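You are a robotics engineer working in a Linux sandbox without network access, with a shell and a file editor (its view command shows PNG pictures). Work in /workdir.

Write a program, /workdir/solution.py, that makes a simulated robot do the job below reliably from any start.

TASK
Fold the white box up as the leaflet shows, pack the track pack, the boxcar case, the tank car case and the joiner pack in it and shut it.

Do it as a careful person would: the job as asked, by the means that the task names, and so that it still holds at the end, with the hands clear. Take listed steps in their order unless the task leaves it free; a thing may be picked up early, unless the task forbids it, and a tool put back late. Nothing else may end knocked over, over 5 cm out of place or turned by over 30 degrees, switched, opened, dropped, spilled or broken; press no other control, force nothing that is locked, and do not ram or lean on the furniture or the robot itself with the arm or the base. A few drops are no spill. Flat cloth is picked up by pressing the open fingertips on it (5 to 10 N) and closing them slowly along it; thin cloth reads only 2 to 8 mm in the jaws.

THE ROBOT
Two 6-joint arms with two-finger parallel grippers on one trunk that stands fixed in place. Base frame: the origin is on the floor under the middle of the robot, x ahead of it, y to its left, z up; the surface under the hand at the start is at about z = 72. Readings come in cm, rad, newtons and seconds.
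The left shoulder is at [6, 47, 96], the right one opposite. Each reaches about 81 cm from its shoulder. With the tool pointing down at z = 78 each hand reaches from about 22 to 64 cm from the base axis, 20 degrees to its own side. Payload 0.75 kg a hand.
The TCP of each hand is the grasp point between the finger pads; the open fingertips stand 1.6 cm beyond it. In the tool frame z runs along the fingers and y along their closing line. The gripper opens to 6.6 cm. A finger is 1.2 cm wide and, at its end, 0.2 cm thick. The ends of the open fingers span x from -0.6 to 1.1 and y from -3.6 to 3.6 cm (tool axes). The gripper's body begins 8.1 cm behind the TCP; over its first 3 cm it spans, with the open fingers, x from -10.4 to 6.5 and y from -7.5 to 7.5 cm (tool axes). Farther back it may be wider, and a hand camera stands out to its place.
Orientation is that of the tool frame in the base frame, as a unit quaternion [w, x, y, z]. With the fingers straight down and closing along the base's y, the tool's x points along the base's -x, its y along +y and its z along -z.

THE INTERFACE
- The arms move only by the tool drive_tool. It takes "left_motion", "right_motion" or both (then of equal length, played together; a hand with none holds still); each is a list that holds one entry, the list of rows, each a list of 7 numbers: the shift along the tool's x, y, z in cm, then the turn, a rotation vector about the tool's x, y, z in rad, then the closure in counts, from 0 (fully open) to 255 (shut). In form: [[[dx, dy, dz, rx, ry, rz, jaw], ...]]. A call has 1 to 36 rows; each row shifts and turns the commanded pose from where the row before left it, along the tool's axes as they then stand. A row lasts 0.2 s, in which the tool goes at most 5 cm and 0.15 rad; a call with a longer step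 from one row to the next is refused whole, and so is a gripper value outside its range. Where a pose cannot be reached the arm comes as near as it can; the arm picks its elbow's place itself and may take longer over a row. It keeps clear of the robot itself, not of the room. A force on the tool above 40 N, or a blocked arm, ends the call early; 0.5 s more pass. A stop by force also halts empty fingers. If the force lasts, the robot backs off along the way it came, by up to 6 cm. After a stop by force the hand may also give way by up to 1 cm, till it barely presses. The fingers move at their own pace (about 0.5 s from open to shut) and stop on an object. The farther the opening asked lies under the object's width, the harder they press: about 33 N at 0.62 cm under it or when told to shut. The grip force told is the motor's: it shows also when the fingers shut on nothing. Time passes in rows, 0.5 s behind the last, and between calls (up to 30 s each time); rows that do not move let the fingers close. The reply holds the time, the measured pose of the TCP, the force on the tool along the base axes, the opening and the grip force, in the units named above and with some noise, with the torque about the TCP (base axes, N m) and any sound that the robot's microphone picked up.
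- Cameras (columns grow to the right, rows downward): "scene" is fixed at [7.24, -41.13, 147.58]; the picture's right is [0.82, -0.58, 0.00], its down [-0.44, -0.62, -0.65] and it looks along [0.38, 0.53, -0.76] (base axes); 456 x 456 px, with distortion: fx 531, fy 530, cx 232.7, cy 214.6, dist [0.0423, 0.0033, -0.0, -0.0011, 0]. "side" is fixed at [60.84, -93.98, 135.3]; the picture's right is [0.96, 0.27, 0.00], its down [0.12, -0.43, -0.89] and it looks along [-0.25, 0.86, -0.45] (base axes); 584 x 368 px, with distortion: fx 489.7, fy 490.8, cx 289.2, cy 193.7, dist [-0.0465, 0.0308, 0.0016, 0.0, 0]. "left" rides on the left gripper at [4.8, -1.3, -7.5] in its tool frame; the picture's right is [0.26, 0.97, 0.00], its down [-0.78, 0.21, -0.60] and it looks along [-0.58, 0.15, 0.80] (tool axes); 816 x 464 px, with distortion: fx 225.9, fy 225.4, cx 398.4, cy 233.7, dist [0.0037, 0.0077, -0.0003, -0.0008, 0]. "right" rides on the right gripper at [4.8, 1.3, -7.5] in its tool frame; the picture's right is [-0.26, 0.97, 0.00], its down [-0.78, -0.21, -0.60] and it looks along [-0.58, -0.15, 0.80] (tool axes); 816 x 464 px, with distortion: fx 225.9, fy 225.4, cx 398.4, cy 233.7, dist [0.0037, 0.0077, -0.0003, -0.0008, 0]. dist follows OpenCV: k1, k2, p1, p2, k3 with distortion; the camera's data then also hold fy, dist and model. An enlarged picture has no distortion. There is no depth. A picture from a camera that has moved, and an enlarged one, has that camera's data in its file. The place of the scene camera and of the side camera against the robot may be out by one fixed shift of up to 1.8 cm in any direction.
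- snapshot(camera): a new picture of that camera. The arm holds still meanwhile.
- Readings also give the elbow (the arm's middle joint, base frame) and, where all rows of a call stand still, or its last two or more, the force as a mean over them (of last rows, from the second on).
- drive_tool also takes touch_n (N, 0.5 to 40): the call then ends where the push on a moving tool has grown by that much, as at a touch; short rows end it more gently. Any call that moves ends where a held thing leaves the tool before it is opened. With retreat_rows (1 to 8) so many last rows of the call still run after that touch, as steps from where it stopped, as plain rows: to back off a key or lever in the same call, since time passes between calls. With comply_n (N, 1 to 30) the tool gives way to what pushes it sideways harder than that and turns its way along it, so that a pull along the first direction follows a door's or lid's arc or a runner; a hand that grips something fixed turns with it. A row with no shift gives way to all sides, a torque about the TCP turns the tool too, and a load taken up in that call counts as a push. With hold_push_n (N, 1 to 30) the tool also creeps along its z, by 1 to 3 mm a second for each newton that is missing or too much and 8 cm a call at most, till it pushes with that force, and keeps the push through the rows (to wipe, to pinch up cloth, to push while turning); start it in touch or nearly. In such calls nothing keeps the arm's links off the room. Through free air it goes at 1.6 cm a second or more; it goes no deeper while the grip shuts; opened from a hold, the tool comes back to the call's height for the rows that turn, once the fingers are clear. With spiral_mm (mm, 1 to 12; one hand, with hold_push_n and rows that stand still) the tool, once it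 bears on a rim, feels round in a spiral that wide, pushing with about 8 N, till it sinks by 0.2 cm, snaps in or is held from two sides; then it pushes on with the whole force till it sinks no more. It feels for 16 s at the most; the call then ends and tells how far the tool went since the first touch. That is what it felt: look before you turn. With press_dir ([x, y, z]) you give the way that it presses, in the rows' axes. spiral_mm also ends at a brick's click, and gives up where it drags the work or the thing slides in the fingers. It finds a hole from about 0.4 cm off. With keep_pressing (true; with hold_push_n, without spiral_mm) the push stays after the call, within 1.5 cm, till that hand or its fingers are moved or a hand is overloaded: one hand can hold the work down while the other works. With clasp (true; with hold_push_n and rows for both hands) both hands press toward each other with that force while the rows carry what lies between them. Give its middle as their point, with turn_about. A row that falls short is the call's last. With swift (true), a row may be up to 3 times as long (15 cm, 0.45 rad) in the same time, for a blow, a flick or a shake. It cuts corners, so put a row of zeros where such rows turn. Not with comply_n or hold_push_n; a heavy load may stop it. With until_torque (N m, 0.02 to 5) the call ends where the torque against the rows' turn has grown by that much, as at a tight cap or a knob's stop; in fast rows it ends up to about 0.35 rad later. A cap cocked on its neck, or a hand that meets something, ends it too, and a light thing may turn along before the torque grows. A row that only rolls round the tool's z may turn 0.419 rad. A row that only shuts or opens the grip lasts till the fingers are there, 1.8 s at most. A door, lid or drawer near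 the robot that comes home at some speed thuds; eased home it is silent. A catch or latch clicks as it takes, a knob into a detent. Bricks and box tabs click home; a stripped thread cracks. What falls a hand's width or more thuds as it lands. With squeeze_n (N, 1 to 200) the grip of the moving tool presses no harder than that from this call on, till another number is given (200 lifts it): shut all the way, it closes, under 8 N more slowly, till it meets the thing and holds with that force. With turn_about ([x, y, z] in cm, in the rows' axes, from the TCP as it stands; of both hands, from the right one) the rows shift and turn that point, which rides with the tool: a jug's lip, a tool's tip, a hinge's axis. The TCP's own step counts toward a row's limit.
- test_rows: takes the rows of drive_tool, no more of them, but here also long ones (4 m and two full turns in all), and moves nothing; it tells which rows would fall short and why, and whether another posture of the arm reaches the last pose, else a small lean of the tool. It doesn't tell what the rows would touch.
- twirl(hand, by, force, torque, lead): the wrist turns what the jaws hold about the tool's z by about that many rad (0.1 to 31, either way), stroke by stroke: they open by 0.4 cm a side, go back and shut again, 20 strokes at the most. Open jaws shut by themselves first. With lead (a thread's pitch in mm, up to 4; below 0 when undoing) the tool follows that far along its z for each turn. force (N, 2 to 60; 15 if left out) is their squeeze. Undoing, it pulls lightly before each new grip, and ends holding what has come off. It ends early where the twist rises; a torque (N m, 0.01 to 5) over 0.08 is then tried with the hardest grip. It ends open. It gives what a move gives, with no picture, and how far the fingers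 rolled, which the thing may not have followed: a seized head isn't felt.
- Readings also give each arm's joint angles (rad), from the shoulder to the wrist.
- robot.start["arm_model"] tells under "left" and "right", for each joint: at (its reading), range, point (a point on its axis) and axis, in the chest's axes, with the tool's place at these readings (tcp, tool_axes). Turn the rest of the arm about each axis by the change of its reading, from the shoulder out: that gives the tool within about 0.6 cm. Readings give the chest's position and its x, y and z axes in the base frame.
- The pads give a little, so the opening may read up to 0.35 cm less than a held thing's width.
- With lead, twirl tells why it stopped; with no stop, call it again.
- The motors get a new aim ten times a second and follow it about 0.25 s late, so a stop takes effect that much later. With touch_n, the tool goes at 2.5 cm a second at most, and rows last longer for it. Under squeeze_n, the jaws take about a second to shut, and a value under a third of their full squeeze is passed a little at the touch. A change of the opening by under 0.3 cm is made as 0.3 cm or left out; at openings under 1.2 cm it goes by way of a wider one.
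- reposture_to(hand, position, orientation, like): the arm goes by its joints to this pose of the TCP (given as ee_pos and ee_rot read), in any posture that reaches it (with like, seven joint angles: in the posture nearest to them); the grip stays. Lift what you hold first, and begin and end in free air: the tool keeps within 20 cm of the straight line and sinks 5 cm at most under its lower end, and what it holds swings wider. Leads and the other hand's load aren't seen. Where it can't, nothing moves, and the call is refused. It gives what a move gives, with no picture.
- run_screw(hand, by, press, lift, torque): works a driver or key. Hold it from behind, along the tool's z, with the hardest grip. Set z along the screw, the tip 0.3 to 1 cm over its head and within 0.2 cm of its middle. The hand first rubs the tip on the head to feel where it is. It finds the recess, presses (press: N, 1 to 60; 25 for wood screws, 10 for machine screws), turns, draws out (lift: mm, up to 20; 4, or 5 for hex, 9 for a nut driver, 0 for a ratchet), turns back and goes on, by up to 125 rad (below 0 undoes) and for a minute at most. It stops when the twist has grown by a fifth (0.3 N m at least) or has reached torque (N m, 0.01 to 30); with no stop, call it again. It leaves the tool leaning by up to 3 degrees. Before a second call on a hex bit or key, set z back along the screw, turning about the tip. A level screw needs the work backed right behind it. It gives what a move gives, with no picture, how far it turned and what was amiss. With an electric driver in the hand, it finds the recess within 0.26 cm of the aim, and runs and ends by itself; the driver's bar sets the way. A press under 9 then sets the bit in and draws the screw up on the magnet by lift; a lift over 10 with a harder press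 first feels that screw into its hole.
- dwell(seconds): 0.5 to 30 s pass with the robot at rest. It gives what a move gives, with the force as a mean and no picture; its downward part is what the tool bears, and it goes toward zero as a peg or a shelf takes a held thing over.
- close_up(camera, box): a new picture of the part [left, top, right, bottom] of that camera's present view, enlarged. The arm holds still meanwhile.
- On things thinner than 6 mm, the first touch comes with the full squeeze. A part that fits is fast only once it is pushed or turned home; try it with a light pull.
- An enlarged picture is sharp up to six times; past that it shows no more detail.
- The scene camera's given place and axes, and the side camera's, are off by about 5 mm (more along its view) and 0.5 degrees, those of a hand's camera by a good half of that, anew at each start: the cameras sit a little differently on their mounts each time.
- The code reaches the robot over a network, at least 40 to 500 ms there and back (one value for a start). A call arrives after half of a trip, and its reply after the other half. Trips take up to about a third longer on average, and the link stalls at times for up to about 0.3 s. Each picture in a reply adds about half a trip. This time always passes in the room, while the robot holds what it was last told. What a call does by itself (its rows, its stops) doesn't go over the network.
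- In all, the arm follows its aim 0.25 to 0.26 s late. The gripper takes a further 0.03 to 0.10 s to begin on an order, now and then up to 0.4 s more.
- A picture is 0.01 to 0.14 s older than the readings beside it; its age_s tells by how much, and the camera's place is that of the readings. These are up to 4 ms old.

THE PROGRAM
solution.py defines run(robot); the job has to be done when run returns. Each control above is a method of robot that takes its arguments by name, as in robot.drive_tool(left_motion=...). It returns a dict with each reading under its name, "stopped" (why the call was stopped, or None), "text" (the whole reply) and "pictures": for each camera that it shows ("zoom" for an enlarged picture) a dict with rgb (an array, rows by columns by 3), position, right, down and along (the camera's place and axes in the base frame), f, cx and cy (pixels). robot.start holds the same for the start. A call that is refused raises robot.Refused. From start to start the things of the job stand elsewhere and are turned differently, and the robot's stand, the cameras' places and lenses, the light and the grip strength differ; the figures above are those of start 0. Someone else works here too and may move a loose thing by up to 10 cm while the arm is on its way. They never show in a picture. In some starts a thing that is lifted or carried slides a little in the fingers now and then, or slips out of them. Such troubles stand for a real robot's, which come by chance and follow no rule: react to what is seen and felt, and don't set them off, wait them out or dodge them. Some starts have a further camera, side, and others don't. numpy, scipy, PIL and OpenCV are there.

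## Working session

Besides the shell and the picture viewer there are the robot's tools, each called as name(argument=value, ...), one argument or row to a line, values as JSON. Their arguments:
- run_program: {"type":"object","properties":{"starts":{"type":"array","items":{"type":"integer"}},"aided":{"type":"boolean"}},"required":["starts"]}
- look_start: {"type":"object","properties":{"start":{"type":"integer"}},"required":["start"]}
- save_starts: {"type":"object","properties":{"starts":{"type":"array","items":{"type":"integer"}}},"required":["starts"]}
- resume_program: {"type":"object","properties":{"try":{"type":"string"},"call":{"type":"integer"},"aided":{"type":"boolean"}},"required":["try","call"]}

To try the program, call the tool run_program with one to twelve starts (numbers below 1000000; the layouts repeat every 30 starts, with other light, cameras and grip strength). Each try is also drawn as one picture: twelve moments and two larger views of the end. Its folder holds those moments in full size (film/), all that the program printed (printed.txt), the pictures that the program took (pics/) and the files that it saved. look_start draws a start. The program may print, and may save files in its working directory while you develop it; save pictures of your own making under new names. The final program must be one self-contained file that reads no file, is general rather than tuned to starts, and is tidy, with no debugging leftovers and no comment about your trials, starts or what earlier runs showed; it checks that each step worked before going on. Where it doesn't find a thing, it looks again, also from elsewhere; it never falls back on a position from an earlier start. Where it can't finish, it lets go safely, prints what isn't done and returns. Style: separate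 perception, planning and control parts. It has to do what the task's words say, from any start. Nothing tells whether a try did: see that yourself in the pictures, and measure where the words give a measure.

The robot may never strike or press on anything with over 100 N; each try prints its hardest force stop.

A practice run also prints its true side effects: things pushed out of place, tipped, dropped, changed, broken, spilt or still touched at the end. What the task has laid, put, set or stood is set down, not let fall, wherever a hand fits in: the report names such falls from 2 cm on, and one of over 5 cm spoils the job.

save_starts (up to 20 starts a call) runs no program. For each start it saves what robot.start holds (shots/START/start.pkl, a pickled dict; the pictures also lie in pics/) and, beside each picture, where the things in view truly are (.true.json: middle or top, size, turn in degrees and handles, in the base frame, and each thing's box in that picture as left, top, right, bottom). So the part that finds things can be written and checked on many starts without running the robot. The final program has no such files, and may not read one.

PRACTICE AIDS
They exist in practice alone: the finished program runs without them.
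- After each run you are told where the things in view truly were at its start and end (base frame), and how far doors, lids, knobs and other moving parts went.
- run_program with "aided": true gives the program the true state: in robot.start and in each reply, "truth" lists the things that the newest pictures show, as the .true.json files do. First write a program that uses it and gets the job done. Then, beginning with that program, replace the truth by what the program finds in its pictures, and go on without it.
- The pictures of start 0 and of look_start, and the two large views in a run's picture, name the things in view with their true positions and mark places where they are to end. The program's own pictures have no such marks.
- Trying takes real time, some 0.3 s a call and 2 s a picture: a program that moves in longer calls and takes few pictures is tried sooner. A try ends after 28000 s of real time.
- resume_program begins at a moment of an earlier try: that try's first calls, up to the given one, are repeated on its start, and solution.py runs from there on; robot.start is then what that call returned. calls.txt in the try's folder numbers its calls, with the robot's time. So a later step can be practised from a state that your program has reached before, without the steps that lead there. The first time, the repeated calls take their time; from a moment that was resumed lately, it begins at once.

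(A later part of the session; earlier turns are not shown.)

```bash
cd /workdir; cat dev/f/e_job.py
```

```text
# ======================================================================================================================
# The job
# ======================================================================================================================


class Bench:
    """Knows where everything is, and gets hands and box to where the steps need them."""

    def __init__(self, robot):
        self.rig = Rig(robot)
        self.left, self.right = self.arms = self.rig.arms
        self.ways = Repertoire(*self.arms)
        self.box = self.room = None
        self.views, self.doubts, self.samples, self.lookouts = [], (), {}, {}
        self.attempt = 0

    def other(self, arm):
        return self.right if arm is self.left else self.left

    def travel(self, arm, goal):
        if arm.adrift and arm.p[2] > 6:
            with contextlib.suppress(Trouble):
                arm.anchor()
        arm.travel(route(self.room, self.box, arm, goal, self.other(arm).hand()))

    def park(self, arm):
        goal = dict(p=np.array([29.0, 47.0 if arm is self.left else -36.0, 25.0]), R=DOWN, w=OPEN)
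        if np.linalg.norm(arm.p - goal['p']) > 3:
            self.travel(arm, goal)

    def looks(self, arm, goals):
        views = []
        for goal in goals:
            self.travel(arm, goal)
            views.append(arm.look())
        return views

    def first_looks(self):
        views, shift = [], np.array([-3.0, 4.0, 1.0]) * (0, 1, -1)[self.attempt % 3]
        for arm in self.arms:
            arm.anchor()
        for x, ys, spins in ((36, (30, -20), (0, 0)), (40, (25, -22), (-90, 90)), (40, (42, -5), (70, -70))):
            goals = {arm: dict(q=arm.solve(np.array([x, y, 24.0]) + shift, turn(Z, spin) @ DOWN), w=OPEN)
                     for arm, y, spin in zip(self.arms, ys, spins)}
            self.rig.play(goals, STILL, STILL, step=4, swing=0.13)
            views += [arm.look() for arm in self.arms]
        self.samples = dict(zip(self.arms, views))
        return views

    def survey(self):
        """Finds the flat blank, and calibrates both arms on it. Then maps what stands around it."""
        eyes = [arm.eye for arm in self.arms]
        for eye in eyes:
            eye.learn(0 * eye.values)
        views = self.first_looks()
        box, matches = find_blank(views)
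        matches = [edges for edges in matches if edges.convincing()]
        if len(matches) < 2:
            raise Trouble('the flat box is not to be seen')
        self.box = calibrate(box, matches, eyes, (8, 3, 1, 1))
        self.map_room(views)
        for arm in self.arms:
            self.park(self.other(arm))
            for goal in self.lookouts[arm].varied(self.box, self.samples[arm], 8):
                views += self.looks(arm, [goal])
                matches += [edges for edges in [align(self.box, views[-1])] if edges.convincing()]
                self.box = calibrate(self.box, matches, eyes, (3, 1))
        for reach in (3, 2):
            matches = [Edges(self.box, view).match(reach) for view in views]
            self.box = calibrate(self.box, matches, eyes, (0.7,))
        if any(sum(edges.convincing() for edges in matches if edges.view.eye is eye) < 7 for eye in eyes):
            raise Trouble('the views of the flat box do not agree')
        self.map_room(views)
        self.views = views

    def map_room(self, views):
        for arm in self.arms:
            balance(arm.eye, self.box, views)
            arm.p, arm.R = arm.kin.forward(arm.q)
        self.room = Room(*find_table(views, self.box), find_leaflet(views, self.box))
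        self.room.slabs['board'] = BOARD.find(views, 0.0)
        for name in PACKS:
            self.spot(name, views)
        self.lookouts = {arm: Lookouts(arm, self.room) for arm in self.arms}

    def spot(self, name, views, near=None):
        """Notes where the views show the board or a pack, if they show it clearly."""
        rests = self.room.slabs['board'], Slab((18.2, 16.9, FLOOR), place=self.box.place)
        slab = find_pack(name, views, rests, near) if name in PACKS else BOARD.find(views, 0.0)
        if slab.clearness > 0.3:
            self.room.slabs[name] = slab
        return slab.clearness > 0.3

    def seek(self, names, views=()):
        """Finds things in the views, or else looks where they were last seen, then further and further around."""
        slabs, middle = self.room.slabs, (self.box.place + 42 * X) / 2
        for looked, spread in enumerate((3, 12, 24, 24, 0)):
            if not (names := [name for name in names if not (views and self.spot(name, views))]):
                return
            if not spread:
                raise Trouble(f'the {names[0]} is not to be seen')
            places = [slabs[name].place if name in slabs and looked < 2 else middle for name in names]
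            cells = around(2 * Z, (spread, spread, 0), (spread / 2, spread / 2, 1))
            points = np.concatenate([cells + place * [1, 1, 0] for place in places])
            arm = self.left if (points[:, 1].mean() > 8) != (looked == 3) else self.right
            self.park(self.other(arm))
            goals = self.lookouts[arm].over(points, self.box, self.samples[arm], self.other(arm).hand(), 2 + looked)
            views = self.looks(arm, goals)

    def expect(self, angles, *doubts):
        """Notes the angles that a move should leave, and the creases (dicts of name to range) to look at after it."""
        self.box, self.doubts = self.box.but(angles), doubts

    def observe(self, arm):
        """Looks at the box till its place and the creases in doubt are known."""
        names, views, spots = [name for ranges in self.doubts for name in ranges], [], []
        for looked in range(3):
            goals = self.lookouts[arm].telling(self.box, names, self.samples[arm], self.other(arm).hand(), spots)
            views, spots = views + self.looks(arm, goals), spots + [goal['p'] for goal in goals]
            for wide in False, True:
                box = track(self.box, views, self.doubts, wide)
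                evidence = Evidence(box, views)
                lenient = looked == 2 and self.attempt >= 2
                known = not any(map(evidence.denies, names)) if lenient else all(map(evidence.confirms, names))
                if known and evidence.share() > 0.6 - 0.05 * looked:
                    self.box, self.views, self.doubts = box, views, ()
                    return
        raise Trouble('the box does not look as expected')

    def approach(self, arm, goal):
        """Goes to a pose above the work, and makes sure that the box is still where it was seen."""
        self.travel(arm, goal)
        seen = self.box
        if likeness(seen, arm.look()) > 0.37:
            return
        self.observe(arm)
        if np.abs((self.box.place - seen.place) * [1, 1, 0.3]).max() > 0.6:
            raise Trouble('the box is no longer where it was')
        self.travel(arm, goal)

    def arrange(self, *needs, wishes=(), near=None):
        """Moves the box, if need be, to where each list of ways has an easy one. Gives the best of the first list."""
        for moves in range(4):
            choosy = self.attempt >= 2 and not moves
            if near is None and not choosy and self.room.standing(needs, self.box) > FAIR / (1 + 2 * moves):
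                break
            place = self.room.site(self.box, needs, self.ways.movers(self.box), wishes, near, 0.1 if choosy else 0.4)
            if np.allclose(place, self.box.place):
                break
            self.shift(place)
            near = None
        return self.room.choose(needs[0], self.box)

    def shift(self, place):
        start, ends = self.box, np.array([self.box.place, place])
        way = max(self.ways.movers(start), key=lambda way: self.room.fitness(way, start, ends).min())
        path = [start.moved(ends[0] + (ends[1] - ends[0]) * t) for t in steps(0, 1, 0.25)]
        gap = min(self.room.slabs['board'].outside(border(box)).min() for box in [start, *path])
        self.park(self.other(way.arm))
        if isinstance(way, Drag):
            self.drag(way, path)
        else:
            self.pinch(way)
            self.box = path[-1]
            way.arm.go(*[way.pose(box, 3.4) for box in path], STILL, STILL, step=1.5, swing=0.06)
            way.arm.settle()
            way.arm.let_go(4.5)
        self.observe(way.arm)
        if gap < 1:
            self.seek(['board'], self.views if gap > 0.2 else ())
            self.seek(self.room.unpacked())

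    def abut(self, way):
        """Brings the fingertips up to the board's edge."""
        self.travel(way.arm, way.pose(-1, 6))
        way.arm.go(way.pose(-1, 0.8), STILL)
        way.arm.settle()
        way.arm.go(way.pose(-0.8), way.pose(-0.2), STILL, step=0.5)
        way.arm.settle()

    def drag(self, way, path):
        """Drags the flat blank. If the board lies on it, the other hand stops the board from coming along."""
        arm, other, board = way.arm, self.other(way.arm), self.room.slabs['board']
        covered = border(self.box)[board.outside(border(self.box)) < 0.2]
        self.approach(arm, way.pose(self.box, 6))
        if len(covered):
            stop = self.room.push(self.ways.pushes(other, board, 0), self.box.origin - path[-1].origin, covered.mean(0))
            self.abut(stop)
        arm.land(way.pose(self.box), 18 if len(covered) else 12)
        self.box = path[-1]
        arm.go(*map(way.pose, path), STILL, step=1.2)
        arm.settle(1)
        arm.go(dict(p=arm.pose()[0], F=0 * Z), dict(p=arm.pose()[0] + 2 * Z))
        if len(covered):
            other.go(stop.pose(-1), stop.pose(-1, 6))
            self.park(other)

    def pinch(self, way):
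        arm = way.arm
        self.approach(arm, dict(backed(way.pose(self.box), 4.2), w=3.0))
        arm.settle()
        arm.go(way.pose(self.box), step=1)
        arm.go(dict(w=0), STILL, squeeze_n=200)

    def withdraw(self):
        """Opens the jaws a little and draws both hands back from whatever they are at."""
        for arm in self.arms:
            for distance in (7, 4, 2):
                with contextlib.suppress(Trouble):
                    if arm.p[2] < 20:
                        arm.let_go(distance, min(OPEN, max(arm.width, 1) + 1))
                    break

    def look_afresh(self):
        """After trouble: hands off, and nothing is taken for granted about the box's place and its loose flaps."""
        self.withdraw()
        if self.views:
            self.doubts = [ranges if len(ranges) > 1 else {name: FLAPS[name] for name in ranges}
                           for ranges in self.doubts]
            self.park(self.right)
            self.observe(self.left)


class Creasing(Bench):
    """Bends up the flaps whose creases lie on the table."""

    GAP = 0.55

    @staticmethod
    def springback(angle):
        """Where a crease comes to rest after it was bent this far."""
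        return max(0.0, 0.58 * (angle - 12))

    @staticmethod
    def stance(way):
        """How far the outer fingertip stands beyond the flat flap's edge, and the tool's roll."""
        p, R = way.arm.pose()
        return way.out @ (p - way.crease) + way.arm.width / 2 - way.length, np.degrees(np.arcsin(R[:, 2] @ way.out))

    def catch(self, way, lean=-1.3):
        """Stands the open jaws astride a flat flap and closes them on its edge; gives the roll that they end at."""
        arm, p = way.arm, way.crease + way.out * (way.length + self.GAP - OPEN / 2)
        arm.go(dict(p=p + 0.8 * Z, R=way.tool(-3), w=OPEN), STILL, STILL)
        arm.settle()
        for landing in range(3):
            arm.go(dict(p=p, F=-12 * Z), step=0.5)
            gap = self.stance(way)[0]
            if abs(gap - self.GAP) < 0.25 or landing == 2:
                break
            p = p + way.out * (self.GAP - gap)
            arm.go(dict(F=0 * Z), dict(p=p + 0.5 * Z), STILL)
        arm.go(dict(R=way.tool(lean)), STILL)
        arm.bear(22, 28)
        roll, error = lean, lean - self.stance(way)[1]
        if abs(error) > 0.25:
            roll += 1.3 * error
            arm.go(dict(R=way.tool(roll)), STILL)
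        sweep = [dict(R=way.tool(roll + 0.3 * k), p=p - way.out * gap / 2 * min(1, k / 4)) for k in range(1, 7)]
        arm.go(*[goal for move in [dict(w=way.length - 0.4), *sweep] for goal in (move, STILL)], squeeze_n=6)
        return roll + 1.8

    def lift_edge(self, way):
        """Raises a flat flap by the friction on its edge, to leave it a little bent. Tells if the edge held."""
        arm, roll = way.arm, self.catch(way)
        w = arm.width
        inside, held = w / 2 - way.out @ (arm.p - way.crease), w > way.length + 0.05
        for top, squeeze in (2.5, 6), (5, 9), (8, 11), (13, 12), (20, 12):
            if held:
                arm.go(*[way.pose(inside, t, w) for t in steps(roll, top, 1.5)], squeeze_n=squeeze)
                arm.bear(14, 31)
                roll, held = top, arm.width > way.length - 0.2
        w = max(arm.width, way.length)
        arm.go(dict(F=0.7 * arm.F), *[way.pose(inside, t, w) for t in steps(roll, min(roll, 7), 5)],
               *way.release(inside, min(roll, 6), w + 0.5))
        return roll > 13

    def rock(self, way, rest, limit, hold):
        """Rolls the hand over its inner fingertip, which bends a flap on; from half way up, shuts it to `limit`."""
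        arm, length = way.arm, way.length
        inside, start = min(OPEN - 0.45 - length * cosd(rest), length - 0.45), min(2.0, rest - 5)
        height = length * sind(rest - start) - inside * sind(start)

        def lead(roll):
            """The flap's angle against the line between the fingertips."""
            sine = min(1, (height + inside * sind(roll)) / length, sind(rest + (90 - rest) * roll / 46))
            return np.degrees(np.arcsin(sine))

        def span(roll):
            return inside * cosd(roll) + length * cosd(lead(roll))

        def gripping(roll):
            return dict(way.pose(inside, roll, span(roll)), w=span(roll) - np.interp(lead(roll), [45, 65], [0.9, 0.1]))

        tilt = max([10] + [roll for roll in range(10, 47) if roll + lead(roll) <= limit])
        top = tilt + lead(tilt)
        arm.go(dict(way.pose(inside, start, OPEN, 0.6), w=OPEN), STILL, STILL, step=2)
        arm.settle(tolerance=0.12)
        arm.go(dict(way.pose(inside, start, OPEN), F=-14 * Z), step=0.5)
        arm.bear(18, 26)
        arm.go(dict(gripping(start), w=span(start)), gripping(start), STILL, STILL, squeeze_n=9)
        arm.go(*map(gripping, steps(start, tilt, 3.5)))
        if hold and rest > 45:
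            narrowest = inside * (cosd(tilt) - sind(tilt) * np.tan(np.radians(limit - 90 - tilt)))
            folds = [dict(way.pose(inside, tilt, w), w=w) for w in steps(span(tilt), max(0.3, narrowest), 0.35)]
            arm.bear(10, 28)
            arm.go(*folds, STILL, STILL, squeeze_n=200)
            self.rig.wait(hold)
            arm.go(*folds[::-2])
            top = limit
        back = [roll for roll in steps(tilt, start, 5) if roll + lead(roll) > self.springback(top) + 12] or [tilt]
< truncated lines 311-421 >
...0.7, swing=0.06)
        self.latch(way, self.box)
        if self.rig.clicks >= 2:
            self.expect({}, {'front wall': (30, 105)})
        self.right.let_go(9)
        self.left.let_go(5)
        self.park(self.right)
        self.observe(self.left)
        if not self.latched():
            raise Trouble('the front wall did not latch')


class Packing(Bench):
    """Raises the back wall, and lays the packs side by side into the open box."""

    def __init__(self, robot):
        super().__init__(robot)
        self.tries, self.spots = collections.Counter(), {name: spot[:2] for name, spot in PLAN.items()}
        self.home = None

    def displacement(self):
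        """How far the board is from where it was at first, counting a turn by the way that its ends go."""
        *shift, spin = self.room.slabs['board'].place - self.home
        return np.hypot(*shift) + 0.15 * abs((spin + 90) % 180 - 90)

    def make_room(self):
        """Pushes the board a little away, if the right hand could hardly reach over it to shut the lid."""
        board, arm = self.room.slabs['board'], self.left
        self.home = board.place if self.home is None else self.home
        distance = 3.7 - self.displacement()
        if self.attempt > 2 or distance < 1.5 or self.room.ample(self.ways.loading(), self.box.but(UPRIGHT)):
            return
        way = self.room.push(self.ways.pushes(arm, board, distance), -Y, board.place * [1, 1, 0] - 2 * X)
        self.park(self.right)
        self.abut(way)
        arm.go(way.pose(distance), STILL, STILL, step=0.5)
        arm.go(way.pose(distance - 2), way.pose(distance - 2, 6))
        self.observe(arm)
        self.seek(['board'])
        self.seek(PACKS)
        if self.displacement() < 2:
            raise Trouble('the board did not give way')

    def berth(self, *needs, near=None):
        """Moves the empty box, if need be, to where it can be packed and shut, and these needs are met too."""
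        wishes = [self.grasps(name) for name in PACKS if name in self.room.slabs]
        return self.arrange(*needs, *self.ways.loading(), wishes=wishes, near=near)

    def is_raised(self):
        """Whether the lid stands steeply enough not to weigh the empty box over."""
        return self.box['back wall'] + self.box['lid'] > 41 - 2 * self.attempt

    def raise_back(self):
        """Bends the back wall up, and the lid a little. The wall stays half open for the packing."""
        if self.is_raised():
            return
        scoops, (left, right) = self.ways.scoops(), self.arms
        way = self.arrange(scoops) if self.attempt else self.berth(scoops, near=self.box.place)
        self.park(left)
        self.approach(right, dict(way.clamp(self.box, z=7.5), w=2.5))
        box = self.box
        right.settle()
        right.go(way.clamp(box), step=1)
        right.settle()
        right.go(dict(w=0), STILL, squeeze_n=200)
        self.travel(left, way.behind(box))
        left.settle()
        right.go(way.clamp(box, way.PITCH), STILL, STILL, swing=0.05)
        left.go(dict(p=box.at(0, 26.5, 4.5)), step=1.5)
        self.expect({'back wall': 37, 'lid': 8}, {'back wall': (0, 70), 'lid': (-5, 35)})
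        self.rig.play(*[{left: way.push(box, wall, 0), right: way.clamp(box, way.PITCH * share)}
                        for wall, share in ((20, 1), (30, 1), (40, 0.5), (50, 0))], step=1.5)
        rise = [way.push(box, min(90, angle), max(0, angle - 90)) for angle in steps(50, 115, 5)]
        left.go(*rise, step=1.5)
        self.rig.wait(10)
        left.go(*rise[::-1], *[way.push(box, wall, 0) for wall in steps(55, 20, 5)], way.behind(box), step=1.5)
        right.let_go(6)
        self.park(right)
        self.observe(left)
        if not self.is_raised():
            raise Trouble('the back wall does not stay up')

    def grasps(self, name):
        """Of the ways to stow a pack that can take it from where it lies, the easiest one for each grasp."""
        ways, room = self.ways.stows(name, self.room.slabs[name], self.spots[name]), self.room.holding(self.box)
        for way in ways:
            way.limit = room.access(way)[0]
            if way.pack.base == FLOOR:
                way.limit = min(way.limit, 3 * room.finger_room(way, self.box))
        ways.sort(key=lambda way: way.limit)
        return list({(way.arm, way.lean, way.flip): way for way in ways if way.limit > 0.3}.values())

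    def puts(self, name):
        """The ways in which a pack is easy to set down in the box, wherever it lies."""
        ways = self.ways.puts(name, self.room.slabs[name], self.spots[name])
        for way in ways:
            way.limit = self.room.fitness(way, self.box)
        return [way for way in ways if way.limit > 0]

    def hover(self, way, goal):
        """Goes to a pose above a pack, and takes the pack's place from there."""
        self.park(self.other(way.arm))
        self.travel(way.arm, goal)
        before = way.pack.place
        if not self.spot(way.name, [way.arm.look()], before):
            raise Trouble(f'the {way.name} is no longer where it was')
        way.pack = self.room.slabs[way.name]
        if np.abs((way.pack.place - before) * [1, 1, 0.15]).max() > 1.5:
            raise Trouble(f'the {way.name} has moved')

    def rake(self, way, end):
        self.hover(way, dict(way.pose(5), w=OPEN))
        way.arm.land(way.pose(), 8)
        self.room.slabs[way.name] = end
        way.arm.go(dict(p=way.arm.p + (end.place - way.pack.place) * [1, 1, 0]), STILL, step=1)
        way.arm.go(dict(F=0 * Z), dict(p=way.arm.p + 3 * Z))

    @staticmethod
    def holds(way):
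        return np.abs(way.arm.width + 0.15 - way.pack.size).min() < 0.5

    def bring(self, way, put):
        """Carries the pack in the jaws up, across and down to a little above where it is to go."""
        arm, high = way.arm, dict(p=np.r_[way.arm.p[:2], way.CARRY + 1])
        for goals in [high, dict(q=arm.solve(put['p'] + way.CARRY * Z, put['R']))], [dict(p=put['p'] + 7 * Z)]:
            if not self.holds(way):
                raise Trouble(f'the {way.name} is not in the jaws')
            arm.go(*goals, STILL, step=2.5)
        arm.settle()

    @staticmethod
    def set_down(arm, put):
        arm.go(dict(p=put['p'] + 0.6 * Z), STILL, step=1.2)
        arm.settle()
        arm.go(dict(p=put['p'] - 0.1 * Z), STILL, step=0.4)
        arm.go(*[dict(w=arm.width + play) for play in (0, 0.35, 0.7)], STILL)
        arm.go(dict(p=put['p'] - 3 * put['R'][:, 2]), dict(p=put['p'] - 3 * put['R'][:, 2] + 6 * Z), STILL, step=2)

    def carry(self, way, end):
        """Takes a pack and sets it down to lie as `end`. After any trouble on the way, it is put back."""
        arm, put = way.arm, way.put(self.box) if end.base == FLOOR else way.take(0, end)
        self.hover(way, way.take(6))
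        for z in 2.5, 0.3:
            arm.go(way.take(z), STILL, step=1.2)
            arm.settle()
        arm.go(way.take(), dict(w=0), STILL, STILL, squeeze_n=22)
        try:
            arm.go(dict(p=arm.p + 1.5 * Z), STILL)
            self.bring(way, put)
            self.set_down(arm, put)
        except Trouble:
            if arm.w == 0 and self.holds(way):
                self.bring(way, way.take())
                self.set_down(arm, way.take())
            raise
        self.room.slabs[way.name] = end

    def stow(self, way):
        self.carry(way, way.laid(self.box))
        view = way.arm.look()
        self.observe(way.arm)
        self.views.append(view)

    def options(self, name):
        """The ways to get on with a pack, the more roundabout ones later: their kind, their rating and the deed."""
        pack, grasps, room = self.room.slabs[name], self.grasps(name), self.room.holding(self.box)
        for way in sorted(grasps, key=lambda way: -self.room.fitness(way, self.box))[:1]:
            yield 'stow', self.room.fitness(way, self.box), functools.partial(self.stow, way)
        if pack.base == FLOOR or not (puts := self.puts(name)):
            return
        if grasps:
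            rating, *move = room.relaying(grasps, puts)
            yield 'relay', 0.55 * rating, functools.partial(self.carry, *move)
        for share, stows in (0.45, puts), (0.2 * (not grasps), self.ways.puts(name, pack, (0, 0))):
            rating, *move = room.raking(self.ways.rakes(name, pack), stows)
            yield 'rake', share * rating, functools.partial(self.rake, *move)

    def advance(self, names):
        """Takes the first good option for these packs, or else the best. Tells if there was any."""
        options = []
        for name, (kind, rating, deed) in ((name, option) for name in names for option in self.options(name)):
            options.append((rating * 0.75 ** self.tries[name, kind], (name, kind), deed))
            if options[-1][0] > 0.65:
                break
        rating, key, deed = max(options, key=lambda option: option[0], default=(0, None, None))
        if rating > 0:
            self.tries[key] += 1
            deed()
        return rating > 0

    def correct(self):
        """Lays a pack anew that is in the way of the lid or of the packs still to come. Tells if there was one."""
        packed = self.room.packed()
        cramped = layout(packed, self.box)[1] < 0.5
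        for name in sorted(packed, key=lambda name: -stray(name, packed[name], self.box)):
            amiss = leeway(*footprint(packed[name], self.box)) < -0.1
            if (amiss or cramped and stray(name, packed[name], self.box) > 0.8) and self.tries[name, 'stow'] < 4:
                self.spots = layout({other: pack for other, pack in packed.items() if other != name}, self.box)[0]
                if self.advance([name]):
                    return True
        return False

    def fill(self):
        """Stows pack after pack, till all of them are seen to lie in the box."""
        if not self.room.packed():
            self.berth()
        for _ in range(20):
            self.seek(list(self.room.packed()), self.views)
            self.seek(self.room.unpacked())
            if self.correct():
                continue
            self.spots, gap = layout(self.room.packed(), self.box)
            if not self.spots:
                return
            if gap < 0:
                raise Trouble('there is no room left in the box')
            if not self.advance(list(self.spots)):
                raise Trouble('no hand can reach the packs')
        raise Trouble('the packs do not get into place')


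class Shutting(Bench):
    """Shuts the lid, with its wings and its tuck flap inside."""

    def lower_lid(self, way, box):
        left = self.left
        self.travel(left, way.behind(box))
        walls = [min(20, box['back wall'] - 12), *steps(20, 90, 5)]
        left.go(*[way.push(box, wall, 0) for wall in walls], STILL, step=1.5)
        left.go(*[way.push(box, 90, lid) for lid in steps(0, 48, 4)], STILL, step=1.5)
        left.go(*[way.push(box, 90, lid) for lid in steps(48, 74, 4)], STILL, step=1)
        left.go(way.astride(box, -8, 0), STILL, step=0.8)
        left.go(way.astride(box, -8, 6.55), STILL, step=0.4)
        left.go(way.astride(box, -20, 6.55), way.astride(box, -30, 6.55), swing=0.05)
        left.go(way.hinge(box), STILL, STILL, step=0.4)
        left.settle()

    def tuck_in(self, way, box):
        left, right = self.arms
        touch = way.vee(box, 20, box['lid flap'])
        right.go(way.stop(box, -12.5, 5.5), way.stop(box, -13.5, 10), backed(touch, 3.5), backed(touch, 1.5),
                 STILL, STILL)
        right.settle()
        right.go(touch, STILL, step=0.5)
        for gape, tuck in (20, 72), (20, 90), (19, 110), (15, 110), (11.5, 106):
            right.go(way.vee(box, gape, tuck), STILL, STILL, step=0.3)
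            right.settle()
        right.go(way.press(box, 20, 4.6), way.press(box, 15, 6.5), STILL, step=0.5, swing=0.06)
        right.go(way.press(box, 15, 6.5, 2.2), dict(F=-5 * Z), STILL, STILL, step=0.4)
        self.rig.wait(10)
        left.go(dict(p=left.p - 5 * left.R[:, 2]), step=0.7)
        right.go(dict(F=0 * Z), dict(p=right.p + 3 * Z), step=0.4)

    def is_shut(self):
        return self.box['back wall'] + self.box['lid'] > 174

    def shut(self):
        if self.is_shut():
            return
        way = self.arrange(self.ways.shuts())
        self.park(self.left)
        self.approach(self.right, way.stop(self.box, -12.5, 7.5))
        box = self.box
        self.right.go(way.stop(box, -10.5, 4.5), STILL)
        self.right.settle()
        self.right.go(way.stop(box), step=0.7)
        self.right.settle()
        self.expect({'back wall': 60, 'lid': 40}, {'back wall': (30, 90), 'lid': (5, 100)})
        self.lower_lid(way, box)
        self.tuck_in(way, box)
        self.expect({'back wall': 88, 'lid': 93}, *self.doubts)
        self.park(self.right)
        self.observe(self.left)
        if not self.is_shut():
            raise Trouble('the lid does not stay shut')


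class Job(Folding, Packing, Shutting):
    def agenda(self):
        flap = functools.partial(functools.partial, self.raise_flap)
        return {'find the box': self.survey,
                'make room': self.make_room,
                'raise the right side wall': flap('right side', 83, 152, 10, ['left side']),
                'raise the left side wall': flap('left side', 83, 152, 10),
                'fold the ears in': self.fold_ears,
                'latch the front wall': self.fold_front,
                'fold the right wing': flap('right lid wing', 92, 165, 8, ['left lid wing', 'lid flap']),
                'fold the left wing': flap('left lid wing', 92, 165, 8, ['lid flap']),
                'fold the tuck flap': flap('lid flap', 42, 104),
                'raise the back wall': self.raise_back,
                'pack the box': self.fill,
                'shut the lid': self.shut}

    def achieve(self, name, step):
        """Tries a step till it has worked, with a fresh look after any trouble. Tells if it has."""
        for attempt in range(9):
            self.attempt = attempt
            try:
                if attempt:
                    self.look_afresh()
                step()
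                return True
            except (Trouble, ValueError) as trouble:
                print(f'Trying to {name}: {trouble}')
        return False

    def work(self):
        """Does the steps in their order and clears the hands. Gives the names of the steps that are left undone."""
        agenda = self.agenda()
        undone = list(itertools.dropwhile(lambda name: self.achieve(name, agenda[name]), agenda))
        self.withdraw()
        for arm in self.arms if self.views else ():
            with contextlib.suppress(Trouble):
                self.park(arm)
        return undone


def run(robot):
    undone = Job(robot).work()
    print('Not done: ' + ', '.join(undone) if undone else 'The box is folded, packed and shut.')
```

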